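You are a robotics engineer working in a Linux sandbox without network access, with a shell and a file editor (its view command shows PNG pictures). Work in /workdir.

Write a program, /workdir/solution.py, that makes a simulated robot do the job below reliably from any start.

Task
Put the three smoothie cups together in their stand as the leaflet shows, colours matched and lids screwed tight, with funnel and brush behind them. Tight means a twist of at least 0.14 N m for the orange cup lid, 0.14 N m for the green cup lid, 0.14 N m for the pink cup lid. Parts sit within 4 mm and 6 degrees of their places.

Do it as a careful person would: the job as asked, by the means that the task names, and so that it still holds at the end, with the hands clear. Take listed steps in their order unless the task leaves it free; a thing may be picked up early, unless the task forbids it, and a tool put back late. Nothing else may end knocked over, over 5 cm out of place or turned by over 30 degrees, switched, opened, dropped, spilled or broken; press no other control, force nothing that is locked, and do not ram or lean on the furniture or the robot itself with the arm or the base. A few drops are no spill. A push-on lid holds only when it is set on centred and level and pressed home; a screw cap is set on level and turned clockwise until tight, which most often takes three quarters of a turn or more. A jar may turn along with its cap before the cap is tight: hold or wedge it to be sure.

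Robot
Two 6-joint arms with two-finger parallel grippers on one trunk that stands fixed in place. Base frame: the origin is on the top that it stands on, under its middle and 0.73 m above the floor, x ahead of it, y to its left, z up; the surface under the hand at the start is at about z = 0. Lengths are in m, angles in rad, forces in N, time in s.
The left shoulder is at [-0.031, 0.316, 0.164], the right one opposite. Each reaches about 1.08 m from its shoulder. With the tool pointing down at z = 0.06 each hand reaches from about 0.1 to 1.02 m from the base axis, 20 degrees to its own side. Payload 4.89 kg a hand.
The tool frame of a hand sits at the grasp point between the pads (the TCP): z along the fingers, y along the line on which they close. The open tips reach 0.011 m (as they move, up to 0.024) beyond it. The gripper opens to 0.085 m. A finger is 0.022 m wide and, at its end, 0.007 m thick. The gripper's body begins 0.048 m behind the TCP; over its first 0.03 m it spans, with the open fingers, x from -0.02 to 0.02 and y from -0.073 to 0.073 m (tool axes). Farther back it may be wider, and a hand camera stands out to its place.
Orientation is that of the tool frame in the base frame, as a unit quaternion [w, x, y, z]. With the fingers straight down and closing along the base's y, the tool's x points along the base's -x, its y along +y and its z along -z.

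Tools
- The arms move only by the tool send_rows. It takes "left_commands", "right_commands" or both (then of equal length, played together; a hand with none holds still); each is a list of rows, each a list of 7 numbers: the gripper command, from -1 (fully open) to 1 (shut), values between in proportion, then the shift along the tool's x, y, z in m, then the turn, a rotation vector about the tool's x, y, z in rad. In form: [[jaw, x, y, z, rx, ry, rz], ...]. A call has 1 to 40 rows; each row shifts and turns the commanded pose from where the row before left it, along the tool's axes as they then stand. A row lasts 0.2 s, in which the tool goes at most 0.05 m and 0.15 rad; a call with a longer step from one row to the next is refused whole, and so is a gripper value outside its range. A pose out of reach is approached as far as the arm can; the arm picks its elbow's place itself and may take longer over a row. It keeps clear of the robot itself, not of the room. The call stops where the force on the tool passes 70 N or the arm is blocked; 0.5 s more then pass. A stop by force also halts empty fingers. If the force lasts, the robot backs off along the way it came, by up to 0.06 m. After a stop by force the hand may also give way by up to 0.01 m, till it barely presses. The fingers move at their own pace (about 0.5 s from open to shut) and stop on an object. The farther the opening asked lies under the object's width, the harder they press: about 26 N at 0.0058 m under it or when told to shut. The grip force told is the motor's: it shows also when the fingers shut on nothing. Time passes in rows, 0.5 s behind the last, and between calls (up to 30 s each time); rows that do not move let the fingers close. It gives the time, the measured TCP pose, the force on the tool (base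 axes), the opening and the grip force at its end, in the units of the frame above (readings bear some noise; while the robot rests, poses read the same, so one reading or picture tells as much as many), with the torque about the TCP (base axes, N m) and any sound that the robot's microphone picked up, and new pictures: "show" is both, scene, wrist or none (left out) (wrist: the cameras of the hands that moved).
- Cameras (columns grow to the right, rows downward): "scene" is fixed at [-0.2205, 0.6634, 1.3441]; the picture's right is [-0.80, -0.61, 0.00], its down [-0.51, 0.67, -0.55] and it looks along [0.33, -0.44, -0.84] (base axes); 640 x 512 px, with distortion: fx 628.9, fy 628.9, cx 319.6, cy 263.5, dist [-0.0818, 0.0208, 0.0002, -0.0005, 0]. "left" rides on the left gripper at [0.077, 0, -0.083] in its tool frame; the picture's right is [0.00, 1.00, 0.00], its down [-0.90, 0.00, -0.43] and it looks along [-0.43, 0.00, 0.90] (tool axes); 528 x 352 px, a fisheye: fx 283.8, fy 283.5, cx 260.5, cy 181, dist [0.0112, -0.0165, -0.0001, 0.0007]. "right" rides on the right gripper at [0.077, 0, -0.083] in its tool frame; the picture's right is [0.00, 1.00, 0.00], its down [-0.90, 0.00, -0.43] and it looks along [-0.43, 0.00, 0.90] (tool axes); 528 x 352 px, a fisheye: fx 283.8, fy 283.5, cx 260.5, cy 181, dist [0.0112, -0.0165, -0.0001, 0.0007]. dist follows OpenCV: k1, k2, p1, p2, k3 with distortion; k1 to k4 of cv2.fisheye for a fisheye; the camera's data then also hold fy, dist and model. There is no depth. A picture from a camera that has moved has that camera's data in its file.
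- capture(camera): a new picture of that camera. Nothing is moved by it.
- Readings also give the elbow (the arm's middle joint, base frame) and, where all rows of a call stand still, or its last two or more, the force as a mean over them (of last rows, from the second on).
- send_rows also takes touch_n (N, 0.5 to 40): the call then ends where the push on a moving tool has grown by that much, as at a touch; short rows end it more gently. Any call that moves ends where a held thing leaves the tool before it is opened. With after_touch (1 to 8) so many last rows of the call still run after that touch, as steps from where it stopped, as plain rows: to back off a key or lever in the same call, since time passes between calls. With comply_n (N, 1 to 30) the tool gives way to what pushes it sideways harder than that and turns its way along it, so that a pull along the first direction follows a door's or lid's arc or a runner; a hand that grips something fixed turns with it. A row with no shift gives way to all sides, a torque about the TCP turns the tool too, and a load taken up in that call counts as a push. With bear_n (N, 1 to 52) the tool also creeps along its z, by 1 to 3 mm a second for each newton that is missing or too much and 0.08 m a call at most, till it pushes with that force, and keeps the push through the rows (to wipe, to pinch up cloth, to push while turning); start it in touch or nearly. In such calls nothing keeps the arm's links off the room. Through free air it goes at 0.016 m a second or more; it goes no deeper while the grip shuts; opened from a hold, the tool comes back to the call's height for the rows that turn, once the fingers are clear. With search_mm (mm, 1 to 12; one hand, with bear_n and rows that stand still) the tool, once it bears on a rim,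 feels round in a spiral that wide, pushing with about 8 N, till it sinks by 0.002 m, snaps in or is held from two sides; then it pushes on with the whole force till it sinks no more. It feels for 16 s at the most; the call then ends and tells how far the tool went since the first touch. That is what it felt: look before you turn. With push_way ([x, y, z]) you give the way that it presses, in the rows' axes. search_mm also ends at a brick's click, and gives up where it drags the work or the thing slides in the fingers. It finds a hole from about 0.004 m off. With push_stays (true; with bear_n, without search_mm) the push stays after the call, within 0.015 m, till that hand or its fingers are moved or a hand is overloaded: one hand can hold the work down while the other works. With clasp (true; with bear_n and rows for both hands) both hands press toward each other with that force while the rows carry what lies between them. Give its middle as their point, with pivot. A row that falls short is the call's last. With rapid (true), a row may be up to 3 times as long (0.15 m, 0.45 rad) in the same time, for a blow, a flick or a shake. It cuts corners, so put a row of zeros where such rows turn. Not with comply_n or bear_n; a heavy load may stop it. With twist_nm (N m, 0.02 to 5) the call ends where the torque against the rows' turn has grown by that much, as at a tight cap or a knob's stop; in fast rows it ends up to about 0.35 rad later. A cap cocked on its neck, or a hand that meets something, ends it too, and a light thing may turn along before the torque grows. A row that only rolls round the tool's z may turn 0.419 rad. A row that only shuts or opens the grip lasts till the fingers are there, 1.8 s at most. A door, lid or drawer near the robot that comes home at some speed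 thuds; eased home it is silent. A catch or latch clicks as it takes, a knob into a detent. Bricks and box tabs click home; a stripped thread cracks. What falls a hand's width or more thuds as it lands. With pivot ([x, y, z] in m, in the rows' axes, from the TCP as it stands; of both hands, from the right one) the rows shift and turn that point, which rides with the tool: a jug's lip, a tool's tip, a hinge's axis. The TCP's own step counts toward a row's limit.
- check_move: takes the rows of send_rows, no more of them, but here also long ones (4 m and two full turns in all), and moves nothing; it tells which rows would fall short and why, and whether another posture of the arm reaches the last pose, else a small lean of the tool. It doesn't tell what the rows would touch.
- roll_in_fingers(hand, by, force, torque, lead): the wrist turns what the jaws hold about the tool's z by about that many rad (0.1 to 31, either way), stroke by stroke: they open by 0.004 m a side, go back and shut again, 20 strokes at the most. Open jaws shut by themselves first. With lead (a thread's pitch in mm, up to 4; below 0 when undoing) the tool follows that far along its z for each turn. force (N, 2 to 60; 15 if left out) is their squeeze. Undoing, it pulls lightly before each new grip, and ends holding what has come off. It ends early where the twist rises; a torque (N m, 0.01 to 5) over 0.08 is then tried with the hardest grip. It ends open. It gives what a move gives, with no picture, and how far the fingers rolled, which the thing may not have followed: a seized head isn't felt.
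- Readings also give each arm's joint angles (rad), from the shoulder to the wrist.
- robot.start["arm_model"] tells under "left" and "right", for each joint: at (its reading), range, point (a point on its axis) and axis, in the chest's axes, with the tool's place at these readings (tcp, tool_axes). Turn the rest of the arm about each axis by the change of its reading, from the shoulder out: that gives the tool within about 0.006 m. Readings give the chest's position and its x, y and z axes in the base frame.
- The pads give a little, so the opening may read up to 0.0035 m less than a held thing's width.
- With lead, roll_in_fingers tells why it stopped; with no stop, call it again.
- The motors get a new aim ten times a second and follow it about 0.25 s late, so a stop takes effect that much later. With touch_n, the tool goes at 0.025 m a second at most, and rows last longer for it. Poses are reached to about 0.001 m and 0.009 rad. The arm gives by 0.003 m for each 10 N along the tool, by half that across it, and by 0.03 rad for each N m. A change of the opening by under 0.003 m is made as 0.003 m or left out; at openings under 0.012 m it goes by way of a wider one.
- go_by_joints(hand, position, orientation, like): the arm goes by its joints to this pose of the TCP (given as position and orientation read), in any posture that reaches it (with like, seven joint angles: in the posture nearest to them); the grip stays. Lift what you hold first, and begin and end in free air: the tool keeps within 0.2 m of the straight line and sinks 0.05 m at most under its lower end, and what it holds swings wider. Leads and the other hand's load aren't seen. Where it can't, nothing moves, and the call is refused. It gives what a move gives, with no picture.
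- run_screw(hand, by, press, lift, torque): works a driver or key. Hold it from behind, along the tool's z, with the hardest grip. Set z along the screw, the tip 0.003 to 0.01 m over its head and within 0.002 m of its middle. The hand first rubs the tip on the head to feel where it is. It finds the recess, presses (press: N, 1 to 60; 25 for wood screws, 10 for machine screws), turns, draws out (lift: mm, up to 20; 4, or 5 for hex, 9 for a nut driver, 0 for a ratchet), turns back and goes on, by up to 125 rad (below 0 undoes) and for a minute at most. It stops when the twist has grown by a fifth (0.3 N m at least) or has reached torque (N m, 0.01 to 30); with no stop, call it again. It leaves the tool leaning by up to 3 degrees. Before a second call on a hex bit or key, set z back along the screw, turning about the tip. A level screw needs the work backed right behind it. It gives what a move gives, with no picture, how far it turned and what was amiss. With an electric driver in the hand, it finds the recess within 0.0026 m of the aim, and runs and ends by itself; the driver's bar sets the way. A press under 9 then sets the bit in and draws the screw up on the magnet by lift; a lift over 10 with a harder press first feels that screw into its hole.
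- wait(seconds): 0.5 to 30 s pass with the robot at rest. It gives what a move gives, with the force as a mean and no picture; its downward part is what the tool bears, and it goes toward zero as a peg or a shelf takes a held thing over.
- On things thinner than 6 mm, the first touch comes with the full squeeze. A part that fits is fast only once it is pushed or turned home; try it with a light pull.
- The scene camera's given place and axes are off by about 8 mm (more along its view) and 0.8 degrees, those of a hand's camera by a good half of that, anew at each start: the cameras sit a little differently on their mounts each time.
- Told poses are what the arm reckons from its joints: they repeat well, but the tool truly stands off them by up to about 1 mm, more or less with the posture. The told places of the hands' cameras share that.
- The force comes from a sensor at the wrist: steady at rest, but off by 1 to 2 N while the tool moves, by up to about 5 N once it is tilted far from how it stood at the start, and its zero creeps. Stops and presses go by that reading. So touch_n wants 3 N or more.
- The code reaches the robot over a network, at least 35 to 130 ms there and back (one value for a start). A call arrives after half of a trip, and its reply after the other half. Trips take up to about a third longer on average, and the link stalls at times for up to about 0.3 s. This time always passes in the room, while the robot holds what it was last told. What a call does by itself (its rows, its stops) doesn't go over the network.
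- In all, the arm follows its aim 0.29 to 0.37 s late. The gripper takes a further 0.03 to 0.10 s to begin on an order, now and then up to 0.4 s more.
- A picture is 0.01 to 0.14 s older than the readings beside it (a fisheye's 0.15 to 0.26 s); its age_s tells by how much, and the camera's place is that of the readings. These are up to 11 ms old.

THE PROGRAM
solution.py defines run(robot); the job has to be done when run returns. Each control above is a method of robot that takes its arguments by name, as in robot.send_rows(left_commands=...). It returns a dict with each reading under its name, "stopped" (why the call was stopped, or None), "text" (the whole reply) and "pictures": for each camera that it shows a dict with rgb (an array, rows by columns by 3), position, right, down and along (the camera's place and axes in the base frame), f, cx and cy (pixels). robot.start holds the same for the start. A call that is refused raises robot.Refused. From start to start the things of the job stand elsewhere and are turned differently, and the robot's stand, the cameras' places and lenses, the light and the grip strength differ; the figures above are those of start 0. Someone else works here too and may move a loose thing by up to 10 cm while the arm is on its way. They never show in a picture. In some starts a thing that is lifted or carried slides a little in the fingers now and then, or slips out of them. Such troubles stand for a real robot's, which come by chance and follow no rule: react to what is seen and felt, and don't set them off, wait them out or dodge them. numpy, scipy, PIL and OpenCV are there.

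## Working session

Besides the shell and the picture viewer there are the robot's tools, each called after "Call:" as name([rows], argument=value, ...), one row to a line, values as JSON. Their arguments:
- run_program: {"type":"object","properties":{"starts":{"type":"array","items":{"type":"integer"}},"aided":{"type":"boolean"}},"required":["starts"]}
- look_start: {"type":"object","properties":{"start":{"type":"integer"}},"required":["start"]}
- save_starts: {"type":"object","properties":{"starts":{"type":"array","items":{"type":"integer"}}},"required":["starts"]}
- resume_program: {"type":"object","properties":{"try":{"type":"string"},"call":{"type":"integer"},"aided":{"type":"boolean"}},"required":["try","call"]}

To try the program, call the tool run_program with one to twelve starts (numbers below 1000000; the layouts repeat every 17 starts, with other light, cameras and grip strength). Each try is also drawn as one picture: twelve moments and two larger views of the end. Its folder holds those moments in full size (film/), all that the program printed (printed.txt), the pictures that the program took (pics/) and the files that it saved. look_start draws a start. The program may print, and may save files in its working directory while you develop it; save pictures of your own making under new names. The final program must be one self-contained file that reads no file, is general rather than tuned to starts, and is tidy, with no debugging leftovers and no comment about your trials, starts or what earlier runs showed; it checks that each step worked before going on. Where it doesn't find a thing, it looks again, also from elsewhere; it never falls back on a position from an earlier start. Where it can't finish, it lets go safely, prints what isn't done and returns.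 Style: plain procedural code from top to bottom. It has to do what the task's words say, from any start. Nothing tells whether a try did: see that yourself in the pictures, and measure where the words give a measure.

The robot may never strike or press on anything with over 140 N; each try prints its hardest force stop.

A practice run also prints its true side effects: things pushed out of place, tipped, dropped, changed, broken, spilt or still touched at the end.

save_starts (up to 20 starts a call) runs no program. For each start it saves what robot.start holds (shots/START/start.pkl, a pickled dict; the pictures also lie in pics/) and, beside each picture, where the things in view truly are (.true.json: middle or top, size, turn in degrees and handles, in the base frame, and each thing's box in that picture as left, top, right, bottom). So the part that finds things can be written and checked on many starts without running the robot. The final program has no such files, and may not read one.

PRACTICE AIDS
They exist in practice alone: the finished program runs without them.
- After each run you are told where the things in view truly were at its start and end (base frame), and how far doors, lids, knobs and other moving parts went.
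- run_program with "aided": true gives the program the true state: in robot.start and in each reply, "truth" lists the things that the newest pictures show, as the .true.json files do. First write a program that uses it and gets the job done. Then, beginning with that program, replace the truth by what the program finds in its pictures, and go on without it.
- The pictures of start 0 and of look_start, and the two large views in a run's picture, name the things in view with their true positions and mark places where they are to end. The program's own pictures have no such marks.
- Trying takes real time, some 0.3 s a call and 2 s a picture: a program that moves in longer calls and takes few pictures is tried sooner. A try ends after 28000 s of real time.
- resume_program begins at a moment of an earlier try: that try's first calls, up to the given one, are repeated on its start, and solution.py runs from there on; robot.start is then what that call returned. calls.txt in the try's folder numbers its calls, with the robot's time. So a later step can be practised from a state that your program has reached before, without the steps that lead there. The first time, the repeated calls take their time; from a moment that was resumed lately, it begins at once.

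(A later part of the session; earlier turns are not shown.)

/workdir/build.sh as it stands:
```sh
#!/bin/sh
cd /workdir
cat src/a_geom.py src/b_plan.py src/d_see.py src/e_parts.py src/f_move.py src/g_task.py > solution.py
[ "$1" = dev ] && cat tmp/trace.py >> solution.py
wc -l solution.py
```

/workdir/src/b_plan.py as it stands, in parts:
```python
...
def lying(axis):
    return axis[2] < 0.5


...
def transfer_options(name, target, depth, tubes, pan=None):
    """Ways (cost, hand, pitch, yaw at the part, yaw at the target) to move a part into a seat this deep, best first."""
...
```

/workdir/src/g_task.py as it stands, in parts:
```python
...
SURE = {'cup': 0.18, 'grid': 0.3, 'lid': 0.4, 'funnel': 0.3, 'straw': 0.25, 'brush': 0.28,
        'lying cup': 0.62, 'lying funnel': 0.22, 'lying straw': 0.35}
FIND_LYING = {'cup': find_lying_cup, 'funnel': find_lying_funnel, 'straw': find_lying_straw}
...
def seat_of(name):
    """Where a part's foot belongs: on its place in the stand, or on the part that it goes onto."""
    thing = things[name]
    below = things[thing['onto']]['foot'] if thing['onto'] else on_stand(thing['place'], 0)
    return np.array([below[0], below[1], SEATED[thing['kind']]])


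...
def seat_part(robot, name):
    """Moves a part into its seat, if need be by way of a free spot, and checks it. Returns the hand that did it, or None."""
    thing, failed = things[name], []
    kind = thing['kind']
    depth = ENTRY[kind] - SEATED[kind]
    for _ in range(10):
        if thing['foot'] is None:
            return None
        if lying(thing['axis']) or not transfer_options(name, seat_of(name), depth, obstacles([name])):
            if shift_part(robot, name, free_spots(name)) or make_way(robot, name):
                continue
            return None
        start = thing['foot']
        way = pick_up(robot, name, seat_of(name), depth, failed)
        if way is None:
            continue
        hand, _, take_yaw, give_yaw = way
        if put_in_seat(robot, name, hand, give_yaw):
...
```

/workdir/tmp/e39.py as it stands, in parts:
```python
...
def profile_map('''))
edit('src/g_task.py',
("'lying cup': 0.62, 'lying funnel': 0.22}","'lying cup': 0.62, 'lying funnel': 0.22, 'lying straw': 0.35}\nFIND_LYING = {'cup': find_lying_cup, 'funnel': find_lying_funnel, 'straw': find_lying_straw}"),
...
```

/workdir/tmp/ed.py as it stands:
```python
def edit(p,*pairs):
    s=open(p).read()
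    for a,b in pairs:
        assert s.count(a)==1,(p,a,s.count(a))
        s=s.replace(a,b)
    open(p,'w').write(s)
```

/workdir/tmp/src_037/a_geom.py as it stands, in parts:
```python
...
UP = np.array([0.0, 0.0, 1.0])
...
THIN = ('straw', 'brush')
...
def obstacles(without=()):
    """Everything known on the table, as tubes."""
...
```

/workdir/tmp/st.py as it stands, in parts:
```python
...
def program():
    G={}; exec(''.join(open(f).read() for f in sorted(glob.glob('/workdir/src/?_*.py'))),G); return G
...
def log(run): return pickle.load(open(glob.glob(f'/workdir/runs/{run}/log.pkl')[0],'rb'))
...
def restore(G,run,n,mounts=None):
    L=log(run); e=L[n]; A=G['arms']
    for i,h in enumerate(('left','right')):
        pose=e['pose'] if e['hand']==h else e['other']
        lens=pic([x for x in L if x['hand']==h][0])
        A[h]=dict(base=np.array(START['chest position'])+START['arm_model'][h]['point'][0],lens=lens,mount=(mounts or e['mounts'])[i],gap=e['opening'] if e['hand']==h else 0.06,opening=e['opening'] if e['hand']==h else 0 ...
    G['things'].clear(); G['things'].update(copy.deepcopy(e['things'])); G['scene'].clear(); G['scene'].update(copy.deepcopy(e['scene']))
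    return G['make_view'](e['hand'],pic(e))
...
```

View /workdir/runs/038_start140/film.png

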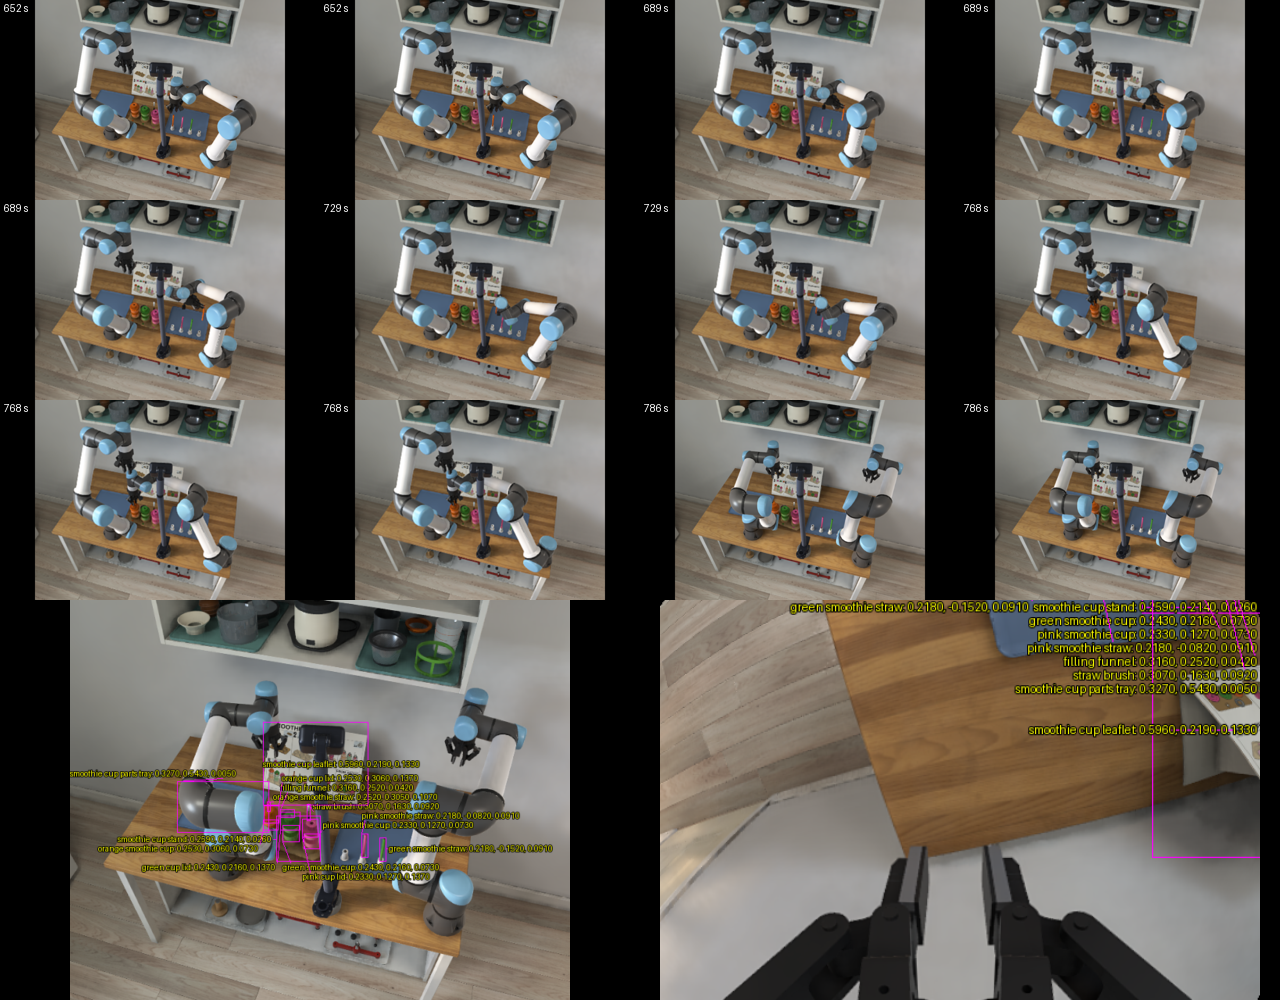

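```bash
cd /workdir && cat src/a_geom.py
```

```text
import numpy as np
import cv2
from scipy.optimize import least_squares, linear_sum_assignment
from scipy.spatial.transform import Rotation

HANDS = ('left', 'right')
OTHER = {'left': 'right', 'right': 'left'}
SIDE = {'left': -1, 'right': 1}
COLOURS = ('orange', 'green', 'pink')
GRIDS = ('first grid', 'second grid', 'third grid')
UP = np.array([0.0, 0.0, 1.0])

# The arms. Joints: pan, lift, elbow, wrist flex, wrist swing, wrist roll.
UPPER_ARM, FOREARM, WRIST_SIDE, WRIST_LINK, HAND_LENGTH = 0.425, 0.392, 0.134, 0.1, 0.242
JOINT_LOW = np.array([-2.9, -1.55, 0.3, -1.0, 0.5, -2.85])
JOINT_HIGH = np.array([2.9, 1.85, 2.76, 4.6, 2.64, 2.85])
OPEN = 0.085

# The room: wall, shelf above the table, trays, camera mast (from, to, radius).
WALL_X, SHELF_X, SHELF_Z, TRAY_Z = 0.72, 0.36, 0.715, 0.005
MAST = [((0, 0, 0), (0, 0, 0.09), 0.05), ((0.05, 0, 0.09), (-0.12, 0, 0.09), 0.035),
        ((0, 0, 0.1), (-0.17, 0, 0.76), 0.03), ((-0.2, 0, 0.85), (-0.04, 0, 0.85), 0.1)]

# The parts, upright, as tubes (from height, to height, inner radius, outer radius).
BODY = {'cup': [(0.048, 0.115, 0.03, 0.033), (0, 0.048, 0, 0.029)],
        'grid': [(0, 0.004, 0, 0.0285), (0, 0.032, 0, 0.011)],
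        'lid': [(0, 0.016, 0, 0.037), (0, 0.038, 0, 0.0216)],
        'funnel': [(0.03, 0.054, 0.024, 0.029), (0, 0.03, 0, 0.02)],
        'straw': [(0, 0.172, 0, 0.0055)],
        'brush': [(0, 0.09, 0, 0.0058), (0.114, 0.154, 0, 0.005)],
        'holder': [(0, 0.045, 0.0063, 0.011), (0, 0.003, 0.0063, 0.016)]}
BODY['lying cup'] = BODY['cup']
BODY['lying funnel'] = [(0, 0.054, 0, 0.016), (0.029, 0.054, 0, 0.02), (0.038, 0.054, 0, 0.0245), (0.047, 0.054, 0, 0.0288)]
THIN = ('straw', 'brush')
# How a part is held: its width there, and how far above its foot the fingertips stay.
GRIP = {'cup': (0.066, 0.092), 'grid': (0.022, 0.014), 'lid': (0.043, 0.019),
        'funnel': (0.058, 0.038), 'straw': (0.011, 0.143), 'brush': (0.0115, 0.058)}
# Height of a part's foot where it enters its seat, and where it rests in it.
ENTRY = {'cup': 0.041, 'grid': 0.13, 'lid': 0.13, 'funnel': 0.042, 'straw': 0.156, 'brush': 0.051}
SEATED = {'cup': 0.015, 'grid': 0.107, 'lid': 0.123, 'funnel': 0.015, 'straw': 0.021, 'brush': 0.015}
# Places on the stand (along it, toward its back).
RINGS = ((0.09, -0.017), (0.0, -0.017), (-0.09, -0.017))
PEG, SOCKET = (0.045, 0.053), (-0.045, 0.053)

arms = {}
things = {}
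scene = {}


# ---------------------------------------------------------------- geometry

def unit(v):
    return v / np.linalg.norm(v, axis=-1, keepdims=True)


def heading(angle):
    return np.stack([np.cos(angle), np.sin(angle), np.zeros_like(angle)], -1)


def upright_frame(axis):
    """A rotation that takes the vertical to this axis."""
    across = np.cross(UP, axis)
    if np.linalg.norm(across) < 1e-6:
        return np.diag([1.0, np.sign(axis[2]), np.sign(axis[2])])
    return Rotation.from_rotvec(unit(across) * np.arccos(np.clip(axis[2], -1, 1))).as_matrix()


def tool_down(yaw, pitch=0.0):
    """Tool axes for fingers that point down, leaning by pitch toward the heading yaw."""
    ahead = heading(np.asarray(yaw, float))
    pitch = np.asarray(pitch, float)[..., None]
    z = np.sin(pitch) * ahead - np.cos(pitch) * UP
    x = -np.cos(pitch) * ahead - np.sin(pitch) * UP
    return np.stack([x, np.cross(z, x), z], -1)


def on_stand(place, z, stand=None):
    x, y, angle = scene['stand'] if stand is None else stand
    return np.array([x, y, z]) + place[0] * heading(angle + np.pi / 2) + place[1] * heading(angle)


def height_of(kind):
    return max(top for _, top, _, _ in BODY[kind])


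# ---------------------------------------------------------------- kinematics

def solve_joints(hand, p, R):
    """Joint angles for tool poses; NaN where a pose is out of reach."""
    side, z = SIDE[hand], R[..., 2]
    wrist = p - HAND_LENGTH * z - arms[hand]['base']
    with np.errstate(invalid='ignore', divide='ignore'):
        pan = np.arctan2(wrist[..., 1], wrist[..., 0])
        pan = pan - side * np.arcsin(WRIST_SIDE / np.hypot(wrist[..., 0], wrist[..., 1]))
        ahead = heading(pan)
        inward = side * np.cross(UP, ahead)
        link = unit(side * np.cross(z, inward))
        end = wrist - WRIST_LINK * link
        out, up = np.sum(end * ahead, -1), end[..., 2]
        elbow = np.arccos((out ** 2 + up ** 2 - UPPER_ARM ** 2 - FOREARM ** 2) / (2 * UPPER_ARM * FOREARM))
        lift = np.arctan2(out, up) - np.arctan2(FOREARM * np.sin(elbow), UPPER_ARM + FOREARM * np.cos(elbow))
        droop = np.arctan2(-link[..., 2], np.sum(link * ahead, -1))
        roll = np.arctan2(np.sum(np.cross(-link, R[..., 0]) * z, -1), -np.sum(link * R[..., 0], -1))
        return np.stack([side * pan, lift, elbow, lift + elbow - droop,
                         np.arccos(np.sum(z * inward, -1)), side * roll], -1)


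def arm_frames(hand, q):
    """Tool pose, and the points and directions along the arm, for joint angles q."""
    side = SIDE[hand]
    ahead = heading(side * q[..., 0])
    inward = side * np.cross(UP, ahead)
    lift, bend, flex, swing, roll = (q[..., i, None] for i in range(1, 6))
    elbow = arms[hand]['base'] + UPPER_ARM * (np.sin(lift) * ahead + np.cos(lift) * UP)
    end = elbow + FOREARM * (np.sin(lift + bend) * ahead + np.cos(lift + bend) * UP)
    droop = lift + bend - flex
    link = np.cos(droop) * ahead - np.sin(droop) * UP
    z = np.cos(swing) * inward - np.sin(swing) * (np.sin(droop) * ahead + np.cos(droop) * UP)
    x = -np.cos(roll) * link - side * np.sin(roll) * np.cross(z, link)
    p = end + WRIST_SIDE * inward + WRIST_LINK * link + HAND_LENGTH * z
    return p, np.stack([x, np.cross(z, x), z], -1), (inward, elbow, end, link)


def joints_now(hand):
    return solve_joints(hand, *arms[hand]['aim'])


def finger_reach(gap):
    """How far the fingertips stand out beyond the TCP."""
    return np.sqrt(0.0572 ** 2 - (gap / 2 - 0.005) ** 2) - 0.0322


# ---------------------------------------------------------------- clearance

# How many of an arm's balls, counted from the shoulder, lie before the elbow, the wrist and the hand.
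UPPER_ARM_BALLS, WRIST_BALLS, LIMB_BALLS = 14, 26, 34
ARM_MARGIN = 0.025


def hand_balls(gap):
    """Balls (x, y, z, radius) in the tool frame that fill the gripper and its camera."""
    tip, half = finger_reach(gap), gap / 2
    balls = [(0.08, 0, -0.098, 0.021), (0.05, 0, -0.115, 0.012), (-0.043, 0, -0.093, 0.019),
             (-0.043, 0, -0.112, 0.019), (0, 0, -0.125, 0.04), (0, 0, -0.155, 0.041), (0, 0, -0.185, 0.041)]
    for s in (-1, 1):
        balls += [(x, s * (half + 0.0035), tip - 0.003, 0.004) for x in (-0.008, 0, 0.008)]
        balls += [(x, s * (half + 0.006), tip - back, 0.007) for x in (-0.005, 0.005) for back in (0.013, 0.023, 0.034)]
        balls += [(0, s * (half + 0.018), tip - 0.052, 0.015), (0, s * (half / 2 + 0.036), tip / 2 - 0.066, 0.017),
                  (0, s * 0.055, tip - 0.094, 0.016), (0, s * 0.025, -0.09, 0.024)]
        balls += [(x, s * 0.01, -0.06, 0.013) for x in (-0.008, 0.008)]
    return np.array(balls)


def load_balls(kind, foot, axis):
    """Balls in the tool frame that outline a held part."""
    frame, balls = upright_frame(axis), []
    for low, high, _, radius in BODY[kind]:
        if radius < 0.012:
            centres = np.arange(low + 0.005, high, 0.012)[:, None] * UP
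        else:
            rim = heading(np.arange(10) * np.pi / 5) * (radius - 0.006)
            centres = np.vstack([rim + z * UP for z in np.arange(low + 0.006, max(high, 0.007), 0.025)])
        balls += [(*(foot + frame @ c), 0.008) for c in centres]
    return np.array(balls)


def arm_balls(hand, q, gap, load=None):
    """Balls that fill the arm at joint angles q, from the shoulder out to the hand and its load."""
    p, R, (inward, elbow, end, link) = arm_frames(hand, q)
    base = arms[hand]['base'] + 0 * p
    wrist = p - HAND_LENGTH * R[..., 2]
    limbs = [(base + 0.138 * inward, elbow + 0.138 * inward, 0.083, 14),
             (elbow + 0.007 * inward, end + 0.007 * inward, 0.069, 12),
             (end + 0.05 * inward, end + 0.127 * inward, 0.05, 3),
             (wrist - 0.13 * link, wrist - 0.03 * link, 0.05, 3),
             (wrist - 0.02 * R[..., 2], wrist + 0.02 * R[..., 2], 0.046, 2)]
    centres = [a + t * (b - a) for a, b, _, n in limbs for t in np.linspace(0, 1, n)]
    radii = [r for _, _, r, n in limbs for _ in range(n)]
    own = hand_balls(gap) if load is None else np.vstack([hand_balls(gap), load])
    carried = p[..., None, :] + own[:, :3] @ np.swapaxes(R, -1, -2)
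    return np.concatenate([np.stack(centres, -2), carried], -2), np.concatenate([radii, own[:, 3]])


def other_arm_balls(hand):
    other = OTHER[hand]
    return arm_balls(other, joints_now(other), arms[other]['opening'])


def tube(start, end, inner, outer):
    start, end = np.array(start, float), np.array(end, float)
    return (*start, *unit(end - start), np.linalg.norm(end - start), inner or -1.0, outer)


def part_tubes(kind, foot, axis=UP):
    return [tube(foot + low * axis, foot + high * axis, inner, outer) for low, high, inner, outer in BODY[kind]]


def stand_tubes(stand):
    tubes = [tube(on_stand(at, 0, stand), on_stand(at, 0.041, stand), 0.0302, 0.038) for at in RINGS]
    tubes += [tube(on_stand(PEG, 0, stand), on_stand(PEG, 0.042, stand), 0, 0.0131),
              tube(on_stand(SOCKET, 0, stand), on_stand(SOCKET, 0.051, stand), 0, 0.014)]
    return tubes + [tube(on_stand((u, 0), 0, stand), on_stand((u, 0), 0.015, stand), 0, 0.085) for u in (-0.06, 0, 0.06)]


def obstacles(without=()):
    """Everything known on the table, as tubes."""
    tubes = [piece for thing in things.values() if 'holder' in thing for piece in part_tubes('holder', thing['holder'])]
    if 'stand' in scene and 'stand' not in without:
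        tubes += stand_tubes(scene['stand'])
    for name, thing in things.items():
        if name not in without and thing['foot'] is not None:
            tubes += part_tubes(thing['kind'], thing['foot'], thing['axis'])
    return tubes


def tube_distance(points, tubes):
    """Distance from each point to the nearest of the tubes."""
    if not tubes:
        return np.ones(points.shape[:-1])
    tubes = np.array(tubes)
    along = points @ tubes[:, 3:6].T - np.sum(tubes[:, :3] * tubes[:, 3:6], 1)
    square = np.sum(points ** 2, -1)[..., None] - 2 * points @ tubes[:, :3].T + np.sum(tubes[:, :3] ** 2, 1)
    radial = np.sqrt(np.maximum(square - along ** 2, 0))
    a = np.maximum(-along, along - tubes[:, 6])
    r = np.maximum(radial - tubes[:, 8], tubes[:, 7] - radial)
    return (np.hypot(np.maximum(a, 0), np.maximum(r, 0)) + np.minimum(np.maximum(a, r), 0)).min(-1)


def ball_distance(centres, radii, others, other_radii):
    """The narrowest gap between two sets of balls."""
    square = (np.sum(centres ** 2, -1)[..., None] + np.sum(others ** 2, -1)[..., None, :]
              - 2 * centres @ np.swapaxes(others, -1, -2))
    return (np.sqrt(np.maximum(square, 0)) - radii[:, None] - other_radii).min((-1, -2))


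def leaflet_distance(points):
    """Distance to the wedge that the leaning leaflet fills."""
    x, y, half_width = scene['leaflet']
    face = (x - points[..., 0]) * 0.89 + points[..., 2] * 0.45
    return np.maximum(np.maximum(face, points[..., 2] - 0.268), np.abs(points[..., 1] - y) - half_width)


def spare_room(hand, q, gap, tubes, margin, load=None, other_arm=None):
    """Room left beyond the safety margins for each row of joint angles; below zero is too close."""
    valid = np.all((q > JOINT_LOW) & (q < JOINT_HIGH), -1) & (q[..., 0] > arms[hand]['least_pan'])
    room = np.full(valid.shape, -1.0)
    if not valid.any():
        return room
    centres, radii = arm_balls(hand, q[valid], gap, load)
    limb = np.arange(len(radii)) < LIMB_BALLS
    x, z = centres[..., 0], centres[..., 2]
    free = np.minimum(tube_distance(centres, tubes), leaflet_distance(centres)) - np.where(limb, 0.006, margin)
    free = np.minimum(free, np.minimum(WALL_X - x, np.maximum(SHELF_X - x, SHELF_Z - z)) - 0.015)
    free = np.minimum(free, z - np.where(limb, 0, scene['floor']) - margin + 0.002)
    mast = [tube(a, b, 0, r) for a, b, r in MAST]
    columns = [tube(arm['base'] * [1, 1, 0], arm['base'] + 0.06 * UP, 0, 0.066) for arm in arms.values()]
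    free = np.minimum(free, tube_distance(centres, mast) - 0.03) - radii
    outer, outer_radii = centres[:, WRIST_BALLS:], radii[WRIST_BALLS:]
    own = np.minimum(ball_distance(outer, outer_radii, centres[:, :UPPER_ARM_BALLS], radii[:UPPER_ARM_BALLS]) - 0.013,
                     (tube_distance(outer, columns) - outer_radii).min(-1) - 0.041)
    free = np.minimum(free.min(-1), own)
    if other_arm is not None:
        free = np.minimum(free, ball_distance(centres, radii, *other_arm) - ARM_MARGIN)
    room[valid] = free
    return room
```

```bash
cd /workdir && export OMP_NUM_THREADS=1 && cat > tmp/t_str2.py <<'E'
import sys,time; sys.path.insert(0,'/workdir/tmp')
import st, numpy as np
np.set_printoptions(precision=4,suppress=True,linewidth=200)
G=st.program(); UP=G['UP']
rng=np.random.default_rng(1)
for run in ('034_start139','034_start140','034_start142','034_start145','034_start148','034_start150'):
    L=st.log(run)
    for colour in ('orange','green','pink'):
        name=colour+' straw'
        n=[i for i,e in enumerate(L) if 'take '+name in e['tag']][0]
        st.restore(G,run,n); th=G['things'][name]; holder=th['holder']
        res=[]
        for a in np.arange(8)*np.pi/4+0.1:
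            ax=G['heading'](np.array(a)); th.update(foot=holder*[1,1,0]+0.06*ax+0.0105*UP,axis=ax)
            pts=th['foot']+np.linspace(0,0.172,10)[:,None]*ax
            tubes=G['obstacles']([name])
            if G['tube_distance'](pts,tubes).min()<0.006: res.append('  x  '); continue
            h=len(G['transfer_options'](name,holder,0.045,tubes))>0
            s=len(G['transfer_options'](name,G['seat_of'](name),0.135,tubes))>0
            f=len(G['transfer_options'](name,np.array([0.32,-0.22,0.005]),0.045,[t for t in tubes]))>0
            res.append('%s%s%s  '%('H' if h else '-','S' if s else '-','F' if f else '-'))
        print(run,colour,holder,''.join(res),flush=True)
E
python3 tmp/t_str2.py
```

```text
034_start139 orange [ 0.2036 -0.2409  0.005 ] HSF    x  ---  ---  HSF  ---    x  HSF  
034_start139 green [ 0.222  -0.3802  0.005 ] HSF  HSF    x  HSF  ---  ---    x  ---  
034_start139 pink [ 0.2127 -0.3103  0.005 ] HSF  ---    x  HSF  ---  ---    x  HSF  
034_start140 orange [ 0.2174 -0.0113  0.005 ] HSF    x    x  HSF  ---  HSF    x  HSF  
034_start140 green [ 0.2181 -0.1517  0.005 ] HSF  HSF    x  ---  HSF  ---    x  HSF  
034_start140 pink [ 0.218  -0.0815  0.005 ] HSF  HSF    x  ---  ---  ---    x  HSF  
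034_start142 orange [ 0.2083 -0.0487  0.005 ] HSF    x  HSF  ---  ---  HSF    x  HSF  
034_start142 green [ 0.2116 -0.1875  0.005 ] HSF  HSF    x  ---  HSF  ---    x  HSF  
034_start142 pink [ 0.2104 -0.1183  0.005 ] HSF    x    x  ---  HSF  ---    x  HSF  
034_start145 orange [ 0.1711 -0.0955  0.005 ] HSF    x  HSF  ---  ---  ---    x  HSF  
034_start145 green [ 0.1808 -0.2349  0.005 ] HSF  HSF    x  ---  HSF  ---    x  HSF  
034_start145 pink [ 0.1765 -0.1651  0.005 ] HSF    x    x  ---  HSF  ---    x  HSF  
034_start148 orange [ 0.2168 -0.0576  0.005 ] HSF    x    x  ---  ---  HSF    x  HSF  
034_start148 green [ 0.2223 -0.1977  0.005 ] HSF  HSF    x  ---  HSF  ---    x  HSF  
034_start148 pink [ 0.2201 -0.1273  0.005 ] HSF  HSF    x  ---  HSF  ---    x  HSF  
034_start150 orange [ 0.2278 -0.0394  0.005 ] HSF    x    x  ---  ---  HSF    x  HSF  
034_start150 green [ 0.2321 -0.1781  0.005 ] HSF  HSF    x  ---  HSF  ---    x  HSF  
034_start150 pink [ 0.2304 -0.1081  0.005 ] HSF  HSF    x  ---  HSF  ---    x  HSF  
```

```bash
cd /workdir && export OMP_NUM_THREADS=1 && cp -r src tmp/src_038 && python3 - <<'E'
import sys; sys.path.insert(0,'tmp')
from ed import edit
edit('src/g_task.py',("        if lying(thing['axis']) or not transfer_options(name, seat_of(name), depth, obstacles([name])):\n",
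"        toppled = lying(thing['axis']) and kind not in THIN\n        if toppled or not transfer_options(name, seat_of(name), depth, obstacles([name])):\n"))
E
python3 tmp/resume.py 034_start140 84 "NAME='orange straw';;WAY=[0.022,-0.004,0];;$(cat tmp/drop.txt | sed 's/;;near=.*//');;print(find_again(robot,NAME,arms['right']['pose'][0],v),things[NAME]['foot'],things[NAME]['axis']);;print(seat_part(robot,NAME))"
```

```text
1670 solution.py
```

Call:
resume_program(try="034_start140", call=384, aided=true)

```text
start 140: the program ran to its end; ended at 789 s after 71 calls; force stops 0; side effects: none; picture: runs/039_start140/film.png
truly, at the start (base frame, m): smoothie cup stand middle [0.259, 0.213, 0.026], turned -97.0 degrees; orange smoothie cup middle [0.402, 0.544, 0.063], turned -89.0 degrees; mixing grid middle [0.3, 0.652, 0.021], turned -89.0 degrees; orange smoothie straw middle [0.218, -0.012, 0.091], turned -90.0 degrees; green smoothie cup middle [0.405, 0.444, 0.063], turned -89.0 degrees; mixing grid middle [0.222, 0.526, 0.021], turned -33.0 degrees; green smoothie straw middle [0.218, -0.152, 0.091], turned -90.0 degrees; pink smoothie cup middle [0.4, 0.644, 0.063], turned -89.0 degrees; mixing grid middle [0.303, 0.522, 0.021], turned -89.0 degrees; pink smoothie straw middle [0.218, -0.082, 0.091], turned -90.0 degrees; filling funnel middle [0.288, 0.435, 0.032], turned -3.0 degrees; straw brush middle [0.218, -0.222, 0.082], turned -90.0 degrees; orange cup lid middle [0.323, -0.222, 0.024], turned -90.0 degrees; green cup lid middle [0.323, -0.012, 0.024], turned -90.0 degrees; pink cup lid middle [0.373, -0.117, 0.024], turned -90.0 degrees; smoothie cup parts tray middle [0.327, 0.543, 0.005], turned -89.0 degrees
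truly, at the end (base frame, m): smoothie cup stand middle [0.259, 0.214, 0.026], turned -97.0 degrees; orange smoothie cup middle [0.253, 0.305, 0.073], turned -84.0 degrees; mixing grid middle [0.253, 0.305, 0.123], turned -144.0 degrees; orange smoothie straw middle [0.199, 0.253, 0.02], turned -81.0 degrees; green smoothie cup middle [0.243, 0.216, 0.073], turned -177.0 degrees; green smoothie straw middle [0.218, -0.152, 0.091], turned -90.0 degrees; pink smoothie cup middle [0.233, 0.127, 0.073], turned -174.0 degrees; mixing grid middle [0.244, 0.215, 0.123], turned -57.0 degrees; pink smoothie straw middle [0.218, -0.082, 0.091], turned -90.0 degrees; filling funnel middle [0.316, 0.252, 0.042], turned -17.0 degrees; straw brush middle [0.307, 0.163, 0.092], turned -15.0 degrees; orange cup lid middle [0.253, 0.305, 0.137], turned -132.0 degrees; green cup lid middle [0.243, 0.216, 0.137], turned -163.0 degrees; pink cup lid middle [0.233, 0.127, 0.137], turned -145.0 degrees; smoothie cup leaflet middle [0.596, 0.219, 0.133], turned -87.0 degrees; juicing machine parts tray middle [0.568, 0.518, 0.745], turned 90.0 degrees
True [ 0.24919805 -0.02415604  0.0105    ] [0.97921213 0.20283887 0.        ]
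None
t 789 calls 71 views 16 again:orange straw:True | slid:straw:[-8, 0, 11] | rim:orange straw | lower@put_in_seat orange straw | slid:straw:[0, 0, -2] | check_seated@seat_part orange straw | shift_part@seat_part orange straw | seat_part@
```

```bash
cd /workdir && cut -c1-230 runs/039_start140/trace.txt | grep -v "fit stand\|travel\|refit_stand" | sed -n 26,130p
```

```text
  look_for (orange straw) [0.3500 -0.0365 0.3329] (view2) 0.130
    find_part (view2) orange straw [0.3500 -0.0365 0.3329] 0.130 -> (0.079,[0.4567 0.0349 0.0050])  0.3s
    find_lying_straw (view2) orange straw [0.3500 -0.0365 0.3329] 0.130 -> (0.481,[0.2492 -0.0242 0.0105],[0.9792 0.2028 0.0000])  0.5s
  look_for  -> True  0.8s
find_again  -> True  0.8s
seat_part orange straw
  plan_transfer orange straw [0.2532 0.3059 0.0210] 0.135 () -> ((right,1.000,0.262,1.047),M)  0.4s
  take orange straw right 1.000 0.262
      #15 t672 r x7  at [0.4113, 0.0086, 0.1231] err [-0.5, 0.4, 0.2] F [2.0, 0.7, 0.8] gap 0.0336  
    #16 t673 r x2  at [0.4113, 0.0083, 0.1234] err [-0.5, 0.1, 0.5] F [1.6, 1.0, 1.0] gap 0.0336  
    VIEW 3
    find_part (view3) orange straw [0.2492 -0.0242 0.0105] 0.012 -> (0,None)  0.0s
    find_lying_straw (view3) orange straw [0.2492 -0.0242 0.0105] 0.012 -> (0.455,[0.2498 -0.0237 0.0105],[0.9790 0.2039 0.0000])  0.2s
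    find_part (view3) green straw [0.2181 -0.1517 0.0050] 0.012 -> (0,None)  0.0s
    find_part (view3) pink straw [0.2174 -0.0814 0.0050] 0.012 -> (0,None)  0.0s
    #18 t674 r x1  at [0.4123, 0.0084, 0.1221] err [-0.0, -0.5, -0.8] F [1.5, 0.5, 0.3] gap 0.0336  
    #19 t679 r x21 touch_n at [0.4127, 0.0089, 0.0319] err [0.4, 0.0, 9.0] F [2.2, 0.6, 1.7] gap 0.0336 stopped in row 21 (right hand): the force on the tool changed by as much as was asked; the 
    #20 t680 r x1  at [0.4126, 0.0088, 0.0338] err [-0.1, -0.1, -0.1] F [2.0, 0.5, 0.5] gap 0.0336  
    #21 t681 r x2  at [0.4126, 0.0088, 0.0338] err [-0.1, -0.1, -0.1] F [1.6, 0.5, 0.3] gap 0.0107  
    VIEW 4
    fit_held (view4) straw ([0.1267 0.0007 0.1098],[-0.8401 -0.0049 -0.5424]) (0,0,0,0.025,0.025,0) 0 ((0.218,-0.011,0.005,0.000,0.000,1.000,0.045),(0.218,-0.011,0.005,0.000,0.000,1.000,0.003),(0.218,-0.152,0.005,0.000,0.000,1.000
    #23 t683 r x3  at [0.4127, 0.0087, 0.0943] err [0.1, -0.1, 0.5] F [1.9, 1.0, -0.5] gap 0.0107  
  take  -> True  0.4s
  put_in_seat orange straw right 1.047
    view_seat orange straw right 1.047
        #24 t689 r x28  at [0.2438, 0.1686, 0.3803] err [0.5, 1.2, -0.5] F [0.1, 1.7, -1.5] gap 0.0107  
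      #25 t690 r x2  at [0.2438, 0.1688, 0.3804] err [0.5, 1.4, -0.4] F [0.1, 1.4, -1.8] gap 0.0107  
      VIEW 5
        fit lid share 0.97 moved [-0.5  1.7  0. ]
      refit_seated (view5) orange lid -> True  0.0s
    view_seat  -> view5  1.0s
      fit_held (view5) straw ([0.1267 0.0007 0.1098],[-0.8445 0.0001 -0.5355]) (0.001,0.001,0,0,0.010,0) 0.158 -> (0.786,([0.1268 0.0009 0.1096],[-0.8445 0.0001 -0.5355]))  0.0s
      fit_held (view5) straw ([0.1268 0.0009 0.1096],[-0.8445 0.0001 -0.5355]) (0,0.000,0.015,0,0.160,0) 0.158 -> (0.941,([0.1185 0.0010 0.1208],[-0.7944 0.0001 -0.6074]))  0.0s
    carried_hold (view5) straw ([0.1267 0.0007 0.1098],[-0.8445 0.0001 -0.5355]) -> ([0.1185 0.0010 0.1208],[-0.7944 0.0001 -0.6074])  0.1s
      #27 t692 r x4  at [0.2408, 0.2864, 0.3443] err [-0.8, -0.0, 0.8] F [-0.5, 1.3, -1.9] gap 0.0107  
    #28 t694 r x2  at [0.2411, 0.2861, 0.3443] err [-0.5, -0.3, 0.8] F [-0.3, 1.3, -1.7] gap 0.0107  
    VIEW 6
      fit lid share 0.96 moved [-0.  0.  0.]
    refit_seated (view5,view6) orange lid -> True  0.1s
      fit_held (view5,view6) straw ([0.1185 0.0010 0.1208],[-0.7944 0.0001 -0.6074]) (0.001,0.001,0,0,0.010,0) 0.159 -> (0.851,([0.1184 0.0010 0.1210],[-0.7935 0.0001 -0.6086]))  0.0s
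      fit_held (view5,view6) straw ([0.1184 0.0010 0.1210],[-0.7935 0.0001 -0.6086]) (0,0.000,0.015,0,0.160,0) 0.159 -> (0.850,([0.1184 0.0010 0.1209],[-0.7939 0.0001 -0.6081]))  0.1s
    carried_hold (view5,view6) straw ([0.1185 0.0010 0.1208],[-0.7944 0.0001 -0.6074]) -> ([0.1184 0.0010 0.1210],[-0.7935 0.0001 -0.6086])  0.1s
    lower right [0.2527 0.3077 0.0210] 0.135 1.047
      #30 t695 r x1  at [0.2421, 0.2863, 0.3311] err [0.5, -0.1, -0.4] F [0.2, 1.6, -1.3] gap 0.0107  
      #31 t697 r x30 touch_n at [0.2425, 0.2865, 0.3246] err [0.9, 0.1, 142.1] F [-0.4, 1.4, 0.2] gap 0.0107 stopped in row 4 (right hand): the force on the tool changed by as much as was asked; the  
      #32 t698 r x29 touch_n at [0.2419, 0.2868, 0.3246] err [-0.6, 0.3, 142.1] F [0.1, 1.5, -0.1] gap 0.0107 stopped in row 3 (right hand): the force on the tool changed by as much as was asked; the  
      #33 t715 r x3 bear_n,search_mm,push_way at [0.2396, 0.2819, 0.3232] err [-2.3, -4.9, -1.4] F [0.7, 2.0, 4.3] gap 0.0107  
      #34 t716 r x29 touch_n at [0.2396, 0.2819, 0.3231] err [0.0, 0.0, 140.6] F [0.4, 1.8, -0.3] gap 0.0105 stopped in row 3 (right hand): the force on the tool changed by as much as was asked; the  
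      #35 t717 r x1  at [0.2396, 0.2821, 0.3434] err [0.0, 0.2, -0.1] F [0.1, 1.2, -2.0] gap 0.0105  
    lower  -> False  0.1s
    view_seat orange straw right 1.047
        #36 t718 r x3  at [0.2024, 0.2175, 0.383] err [0.8, 0.3, 0.5] F [-0.4, 1.7, -1.8] gap 0.0105  
      #37 t719 r x2  at [0.2025, 0.2178, 0.3829] err [0.9, 0.6, 0.4] F [-0.5, 1.6, -2.1] gap 0.0105  
      VIEW 7
        fit lid share 0.85 moved [-0.5 -1.5  0. ]
      refit_seated (view7) orange lid -> True  0.1s
    view_seat  -> view7  1.0s
      fit_held (view7) straw ([0.1184 0.0010 0.1210],[-0.7935 0.0001 -0.6086]) (0.001,0.001,0,0,0.010,0) 0.159 -> (0.541,([0.1183 0.0013 0.1210],[-0.7932 0.0001 -0.6090]))  0.0s
      fit_held (view7) straw ([0.1183 0.0013 0.1210],[-0.7932 0.0001 -0.6090]) (0,0.000,0.015,0,0.160,0) 0.159 -> (0.921,([0.1180 0.0014 0.1185],[-0.8001 0.0001 -0.5998]))  0.0s
    carried_hold (view7) straw ([0.1184 0.0010 0.1210],[-0.7935 0.0001 -0.6086]) -> ([0.1180 0.0014 0.1185],[-0.8001 0.0001 -0.5998])  0.1s
      #39 t722 r x3  at [0.2402, 0.2849, 0.3417] err [-1.3, 0.2, 0.2] F [-0.6, 1.7, -2.1] gap 0.0105  
    #40 t723 r x2  at [0.2402, 0.2846, 0.3417] err [-1.3, -0.1, 0.2] F [-0.5, 1.3, -2.2] gap 0.0105  
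    VIEW 8
      fit lid share 0.85 moved [0.  0.1 0. ]
    refit_seated (view7,view8) orange lid -> True  0.1s
      fit_held (view7,view8) straw ([0.1180 0.0014 0.1185],[-0.8001 0.0001 -0.5998]) (0.001,0.001,0,0,0.010,0) 0.157 -> (0.808,([0.1180 0.0018 0.1186],[-0.7996 0.0001 -0.6005]))  0.1s
      fit_held (view7,view8) straw ([0.1180 0.0018 0.1186],[-0.7996 0.0001 -0.6005]) (0,0.000,0.015,0,0.160,0) 0.157 -> (0.775,([0.1170 0.0018 0.1198],[-0.7934 0.0001 -0.6087]))  0.1s
    carried_hold (view7,view8) straw ([0.1180 0.0014 0.1185],[-0.8001 0.0001 -0.5998]) -> ([0.1180 0.0018 0.1186],[-0.7996 0.0001 -0.6005])  0.1s
    lower right [0.2523 0.3063 0.0210] 0.135 1.047
      #42 t725 r x1  at [0.2426, 0.285, 0.3293] err [0.7, 0.4, -0.2] F [-0.3, 1.8, -1.6] gap 0.0105  
      #43 t726 r x30 touch_n at [0.2423, 0.2848, 0.322] err [0.4, 0.2, 141.5] F [-0.4, 2.2, -1.4] gap 0.0107 stopped in row 4 (right hand): the force on the tool changed by as much as was asked; the  
      #44 t727 r x29 touch_n at [0.2421, 0.2846, 0.3215] err [-0.2, -0.2, 141.0] F [-0.3, 1.8, -2.2] gap 0.0107 stopped in row 3 (right hand): the force on the tool changed by as much as was asked; the  
      #45 t741 r x3 bear_n,search_mm,push_way at [0.2419, 0.2824, 0.2421] err [-0.2, -2.2, -79.4] F [0.0, 1.7, -1.7] gap 0.0105  
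      #46 t744 r x13 touch_n at [0.2406, 0.2817, 0.1951] err [-1.3, -0.7, 14.6] F [-0.9, 1.2, -2.3] gap 0.0107 stopped in row 12 (right hand): the force on the tool changed by as much as was asked; the 
    lower  -> True  0.1s
  put_in_seat  -> True  4.4s
  #47 t746 r x2  at [0.2414, 0.283, 0.195] err [0.8, 1.3, -0.1] F [-0.4, 1.8, -1.9] gap 0.0229  
  #48 t747 r x3  at [0.241, 0.2819, 0.255] err [0.4, 0.2, 0.9] F [0.2, 2.0, -1.9] gap 0.0229  
  #49 t748 r x2  at [0.241, 0.282, 0.2546] err [0.4, 0.3, 0.5] F [0.1, 1.9, -1.7] gap 0.0229  
  VIEW 9
  check_seated orange straw (view9)
      fit straw share 0.38 moved [-1.3 -2.5  0. ]
    refit_seated (view9) orange straw -> False  0.0s
    look_at [0.2523 0.3063 0.1930] 0.200
    look_at  -> ()  0.3s
    look_at [0.2523 0.3063 0.1930] 0.200
        #51 t752 r x13  at [0.2466, 0.3155, 0.2907] err [-0.4, 0.1, 0.3] F [0.8, 0.3, 0.3] gap 0.0229  
      #52 t754 r x2  at [0.2469, 0.3156, 0.2903] err [-0.1, 0.2, -0.1] F [1.1, 0.4, 0.0] gap 0.0853  
      VIEW 10
    look_at  -> (view10)  0.3s
      fit straw share 0.40 moved [-0.3  0.2  0. ]
    refit_seated (view10) orange straw -> False  0.0s
    look_at [0.2513 0.3072 0.1930] 0.200
        #54 t761 r x30  at [0.5254, -0.3541, 0.3511] err [1.1, 0.7, -2.0] F [1.4, 1.0, -0.1] gap 0.0853  
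        #55 t765 l x18  at [0.246, 0.2979, 0.2906] err [-0.0, -0.1, 0.2] F [1.2, -0.8, 0.0] gap 0.0300  
      #56 t767 l x2  at [0.2459, 0.2979, 0.2906] err [-0.1, -0.1, 0.2] F [1.1, -0.6, -0.1] gap 0.0853  
      VIEW 11
    look_at  -> (view11)  0.2s
      fit straw share 0.43 moved [3.3 4.4 0. ]
    refit_seated (view11) orange straw -> False  0.0s
  check_seated  -> False  1.9s
  #58 t768 r x2  at [0.5256, -0.3539, 0.3511] err [1.3, 0.9, -2.0] F [1.0, 0.9, -0.2] gap 0.0853  
  VIEW 12
  find_again orange straw [0.2516 0.3072 0.0210] view12
    look_for (orange straw) [0.2516 0.3072 0.0210] (view12) 0.130
```

```bash
cd /workdir && export OMP_NUM_THREADS=1 && cp tmp/src_038/*.py src/ && ./build.sh && cat > tmp/t_str3.py <<'E'
import sys,time; sys.path.insert(0,'/workdir/tmp')
import st, numpy as np
np.set_printoptions(precision=3,suppress=True,linewidth=200)
G=st.program(); UP=G['UP']
for run in sys.argv[1:]:
    L=st.log(run); rows=[]
    first=[i for i,e in enumerate(L) if all(t['foot'] is not None for t in e['things'].values())][0]
    for n in range(0,len(L)):
        e=L[n]
        if e['load'] is not None or 'stand' not in e['scene']: continue
        v=st.restore(G,run,n)
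        for colour in ('orange','green','pink'):
            name=colour+' straw'; th=G['things'][name]
            foot=th['foot'] if th['foot'] is not None else L[first]['things'][name]['foot']
            if not G['visible'](v,foot[None]+np.array([[0,0,0.06],[0,0,0.1]]),()).any(): continue
            keep=th['foot']; th['foot']=None
            a=G['find_part']([v],name,foot,0.13)[0]/G['SURE']['straw']
            b=G['find_lying_straw']([v],name,foot,0.22)[0] if a<1 else -1
            th['foot']=keep
            rows.append((round(b,2),round(a,2),n,colour,e['tag'][-30:]))
    rows.sort(reverse=True); print(run,len(rows),sum(r[0]>=0 for r in rows),rows[:4],flush=True)
E
(timeout 550 python3 tmp/t_str3.py 034_start139 034_start141 034_start143 034_start145 > tmp/f1.txt 2>&1 & timeout 550 python3 tmp/t_str3.py 034_start140 034_start142 034_start144 034_start148 > tmp/f2.txt 2>&1; wait); cat tmp/f1.txt tmp/f2.txt
```

```text
1669 solution.py
034_start139 63 45 [(np.float64(0.29), 0.0, 34, 'pink', 'seat_part pink cup'), (np.float64(0.23), np.float64(0.36), 6, 'orange', 'survey/look_at'), (np.float64(0.23), 0.0, 85, 'orange', 'screw_lid pink lid'), (np.float64(0.22), 0.0, 50, 'orange', 'seat_part first grid')]
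034_start141 62 47 [(np.float64(0.25), np.float64(0.46), 76, 'orange', 'screw_lid pink lid'), (np.float64(0.22), 0.0, 51, 'pink', 'seat_part third grid'), (np.float64(0.2), np.float64(0.21), 80, 'green', 'orange straw/take orange straw'), (np.float64(0.16), 0.0, 17, 'orange', 'seat_part brush/take brush')]
034_start143 58 38 [(np.float64(0.34), 0.0, 85, 'green', 'orange straw/take orange straw'), (np.float64(0.31), np.float64(0.43), 81, 'orange', 'screw_lid pink lid'), (np.float64(0.25), 0.0, 51, 'orange', 'seat_part second grid'), (np.float64(0.23), np.float64(0.33), 31, 'orange', 'seat_part pink cup')]
034_start145 67 48 [(np.float64(0.4), 0.0, 27, 'pink', 'seat_part pink cup'), (np.float64(0.27), 0.0, 85, 'orange', 'screw_lid pink lid'), (np.float64(0.26), 0.0, 56, 'orange', 'seat_part second grid'), (np.float64(0.25), 0.0, 87, 'orange', 'screw_lid pink lid')]
034_start140 51 33 [(np.float64(0.21), np.float64(0.59), 81, 'orange', 'screw_lid pink lid'), (np.float64(0.2), np.float64(0.4), 9, 'green', 'survey/look_at'), (np.float64(0.2), 0.0, 51, 'orange', 'seat_part second grid'), (np.float64(0.18), np.float64(0.64), 90, 'pink', 't green straw/take green straw')]
034_start142 71 42 [(np.float64(0.26), np.float64(0.59), 12, 'orange', 'survey/look_for/look_at'), (np.float64(0.26), 0.0, 89, 'orange', 'screw_lid pink lid'), (np.float64(0.25), np.float64(0.49), 10, 'orange', 'survey/look_for/look_at'), (np.float64(0.25), np.float64(0.4), 3, 'orange', 'survey/look_at')]
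034_start144 46 32 [(np.float64(0.23), np.float64(0.51), 77, 'orange', 'screw_lid pink lid'), (np.float64(0.16), np.float64(0.84), 52, 'orange', 'seat_part third grid'), (np.float64(0.16), np.float64(0.25), 81, 'green', 'orange straw/take orange straw'), (np.float64(0.13), np.float64(0.33), 10, 'orange', 'survey/look_at')]
034_start148 50 34 [(np.float64(0.28), 0.0, 26, 'green', 'seat_part pink cup'), (np.float64(0.27), np.float64(0.28), 76, 'orange', 'screw_lid pink lid'), (np.float64(0.23), np.float64(0.33), 46, 'orange', 'seat_part second grid'), (np.float64(0.18), 0.0, 6, 'pink', 'survey/look_at')]
```

```bash
cd /workdir && export OMP_NUM_THREADS=1 && sed -i "s/'lying straw': 0.35/'lying straw': 0.41/" src/g_task.py && (timeout 560 python3 tmp/fake.py 0 2 4 6 8 10 12 14 16 > tmp/f1.txt 2>&1 & timeout 560 python3 tmp/fake.py 1 3 5 7 9 11 13 15 > tmp/f2.txt 2>&1; wait); cat tmp/f1.txt tmp/f2.txt | cut -c1-220; grep -n "VIEW 14" -B2 -A3 runs/030_start138/trace.txt | cut -c1-200; head -c 600 runs/031_start138/trace.txt; cat runs/031_start138/printed.txt | head
```

```text
0 16s survey views 12 OK t 554 calls 367 views 89  
2 15s survey views 12 OK t 545 calls 362 views 88 view_seat@put_in_seat green straw 
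4 17s survey views 16 OK t 599 calls 397 views 97  
6 14s survey views 15 OK t 566 calls 377 views 92 travel@survey 
8 16s survey views 12 OK t 558 calls 367 views 89  
10 17s survey views 12 OK t 554 calls 364 views 88 view_seat@put_in_seat brush 
12 17s survey views 17 OK t 590 calls 384 views 94  
14 20s survey views 17 OK t 639 calls 418 views 102  
16 17s survey views 12 OK t 561 calls 368 views 89  
1 15s survey views 12 OK t 554 calls 367 views 89  
3 16s survey views 12 OK t 551 calls 363 views 88 view_seat@put_in_seat green straw 
5 15s survey views 12 OK t 562 calls 367 views 89  
7 13s survey views 17 OK t 582 calls 383 views 94  
9 14s survey views 15 OK t 573 calls 377 views 92  
11 17s survey views 17 OK t 582 calls 383 views 94  
13 18s survey views 12 OK t 553 calls 367 views 89  
15 19s survey views 17 OK t 608 calls 400 views 98  
130-  #48 t110 l x2  at [0.2817, 0.1138, 0.3181] err [-0.3, 0.1, -0.1] F [0.1, 0.4, -0.6] gap 0.0799  
131-  #49 t111 l x2  at [0.2819, 0.1137, 0.3184] err [-0.1, 0.0, 0.2] F [0.0, 0.2, -0.9] gap 0.0799  
132:  VIEW 14
133-  find_again funnel [0.2817 0.1138 0.3181] view14
134-    look_for (funnel) [0.2817 0.1138 0.3181] (view14) 0.130
135-      find_part (view14) funnel [0.2817 0.1138 0.3181] 0.130 -> (0.119,[0.2856 0.1598 0.0050])  0.4s
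#1 t112 l x2  at [0.2818, 0.1137, 0.3185] err [0.0, 0.0, 0.0] F [0.1, 0.4, -0.8] gap 0.0799  
VIEW 0
find_again funnel [0.2818 0.1137 0.3185] view0
  look_for (funnel) [0.2818 0.1137 0.3185] (view0) 0.130
    find_part (view0) funnel [0.2818 0.1137 0.3185] 0.130 -> (0.122,[0.2563 0.1578 0.0000])  0.3s
    find_lying_funnel view0 [0.2818 0.1137 0.3185] 0.130 -> (0.292,[0.2769 0.1332 0.0233],[-0.1942 0.9517 0.2377])  0.4s
  look_for  -> True  0.7s
find_again  -> True  0.7s
seat_part funnel
  shift_part funnel ([0.2501 0.2150 0.0050])
    plan_transfer funnel [0.2501 0.2150 0.0050] 0 () -> ((righleft
t 190 calls 44 views 10 again:funnel:True
```

```bash
cd /workdir && export OMP_NUM_THREADS=1 && cp -r src tmp/src_040 && python3 tmp/resume.py 030_start138 14 "print(find_again(robot,'funnel',arms['left']['pose'][0],look(robot,'left')));;print(seat_part(robot,'funnel'))"
```

```text
1669 solution.py
```

Call:
resume_program(try="030_start138", call=50, aided=true)

```text
start 138: the program ran to its end; ended at 191 s after 44 calls; force stops 0; side effects: none; picture: runs/040_start138/film.png
truly, at the start (base frame, m): smoothie cup stand middle [0.247, -0.002, 0.026], turned -93.0 degrees; orange smoothie cup middle [0.39, 0.294, 0.063], turned 87.0 degrees; mixing grid middle [0.305, 0.425, 0.021], turned -90.0 degrees; orange smoothie straw middle [0.225, -0.233, 0.091], turned -92.0 degrees; green smoothie cup middle [0.413, 0.196, 0.063], turned -79.0 degrees; mixing grid middle [0.089, 0.254, 0.016], turned 61.0 degrees; green smoothie straw middle [0.221, -0.373, 0.091], turned -92.0 degrees; pink smoothie cup middle [0.405, 0.415, 0.063], turned -90.0 degrees; mixing grid middle [0.305, 0.295, 0.021], turned -90.0 degrees; pink smoothie straw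 middle [0.223, -0.303, 0.091], turned -92.0 degrees; filling funnel middle [0.25, 0.215, 0.032], turned -90.0 degrees; straw brush middle [0.219, -0.443, 0.082], turned -92.0 degrees; orange cup lid middle [0.338, -0.458, 0.024], turned -150.0 degrees; green cup lid middle [0.33, -0.237, 0.024], turned -92.0 degrees; pink cup lid middle [0.377, -0.343, 0.024], turned -92.0 degrees; smoothie cup parts tray middle [0.33, 0.315, 0.005], turned -90.0 degrees
truly, at the end (base frame, m): smoothie cup stand middle [0.247, -0.002, 0.026], turned -93.0 degrees; orange smoothie cup middle [0.39, 0.294, 0.063], turned 87.0 degrees; mixing grid middle [0.305, 0.425, 0.021], turned -90.0 degrees; orange smoothie straw middle [0.225, -0.233, 0.091], turned -92.0 degrees; green smoothie cup middle [0.413, 0.196, 0.063], turned -79.0 degrees; green smoothie straw middle [0.221, -0.373, 0.091], turned -92.0 degrees; pink smoothie cup middle [0.405, 0.415, 0.063], turned -90.0 degrees; mixing grid middle [0.305, 0.295, 0.021], turned -90.0 degrees; pink smoothie straw middle [0.223, -0.303, 0.091], turned -92.0 degrees; filling funnel middle [0.303, 0.039, 0.042], turned -157.0 degrees; straw brush middle [0.219, -0.443, 0.082], turned -92.0 degrees; orange cup lid middle [0.338, -0.458, 0.024], turned -150.0 degrees; green cup lid middle [0.33, -0.237, 0.024], turned -92.0 degrees; pink cup lid middle [0.377, -0.343, 0.024], turned -92.0 degrees; juicing machine fittings tray middle [0.568, -0.318, 0.745], turned 90.0 degrees; juicing machine parts tray middle [0.568, 0.318, 0.745], turned 90.0 degrees
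True
left
t 191 calls 44 views 10 again:funnel:True
```

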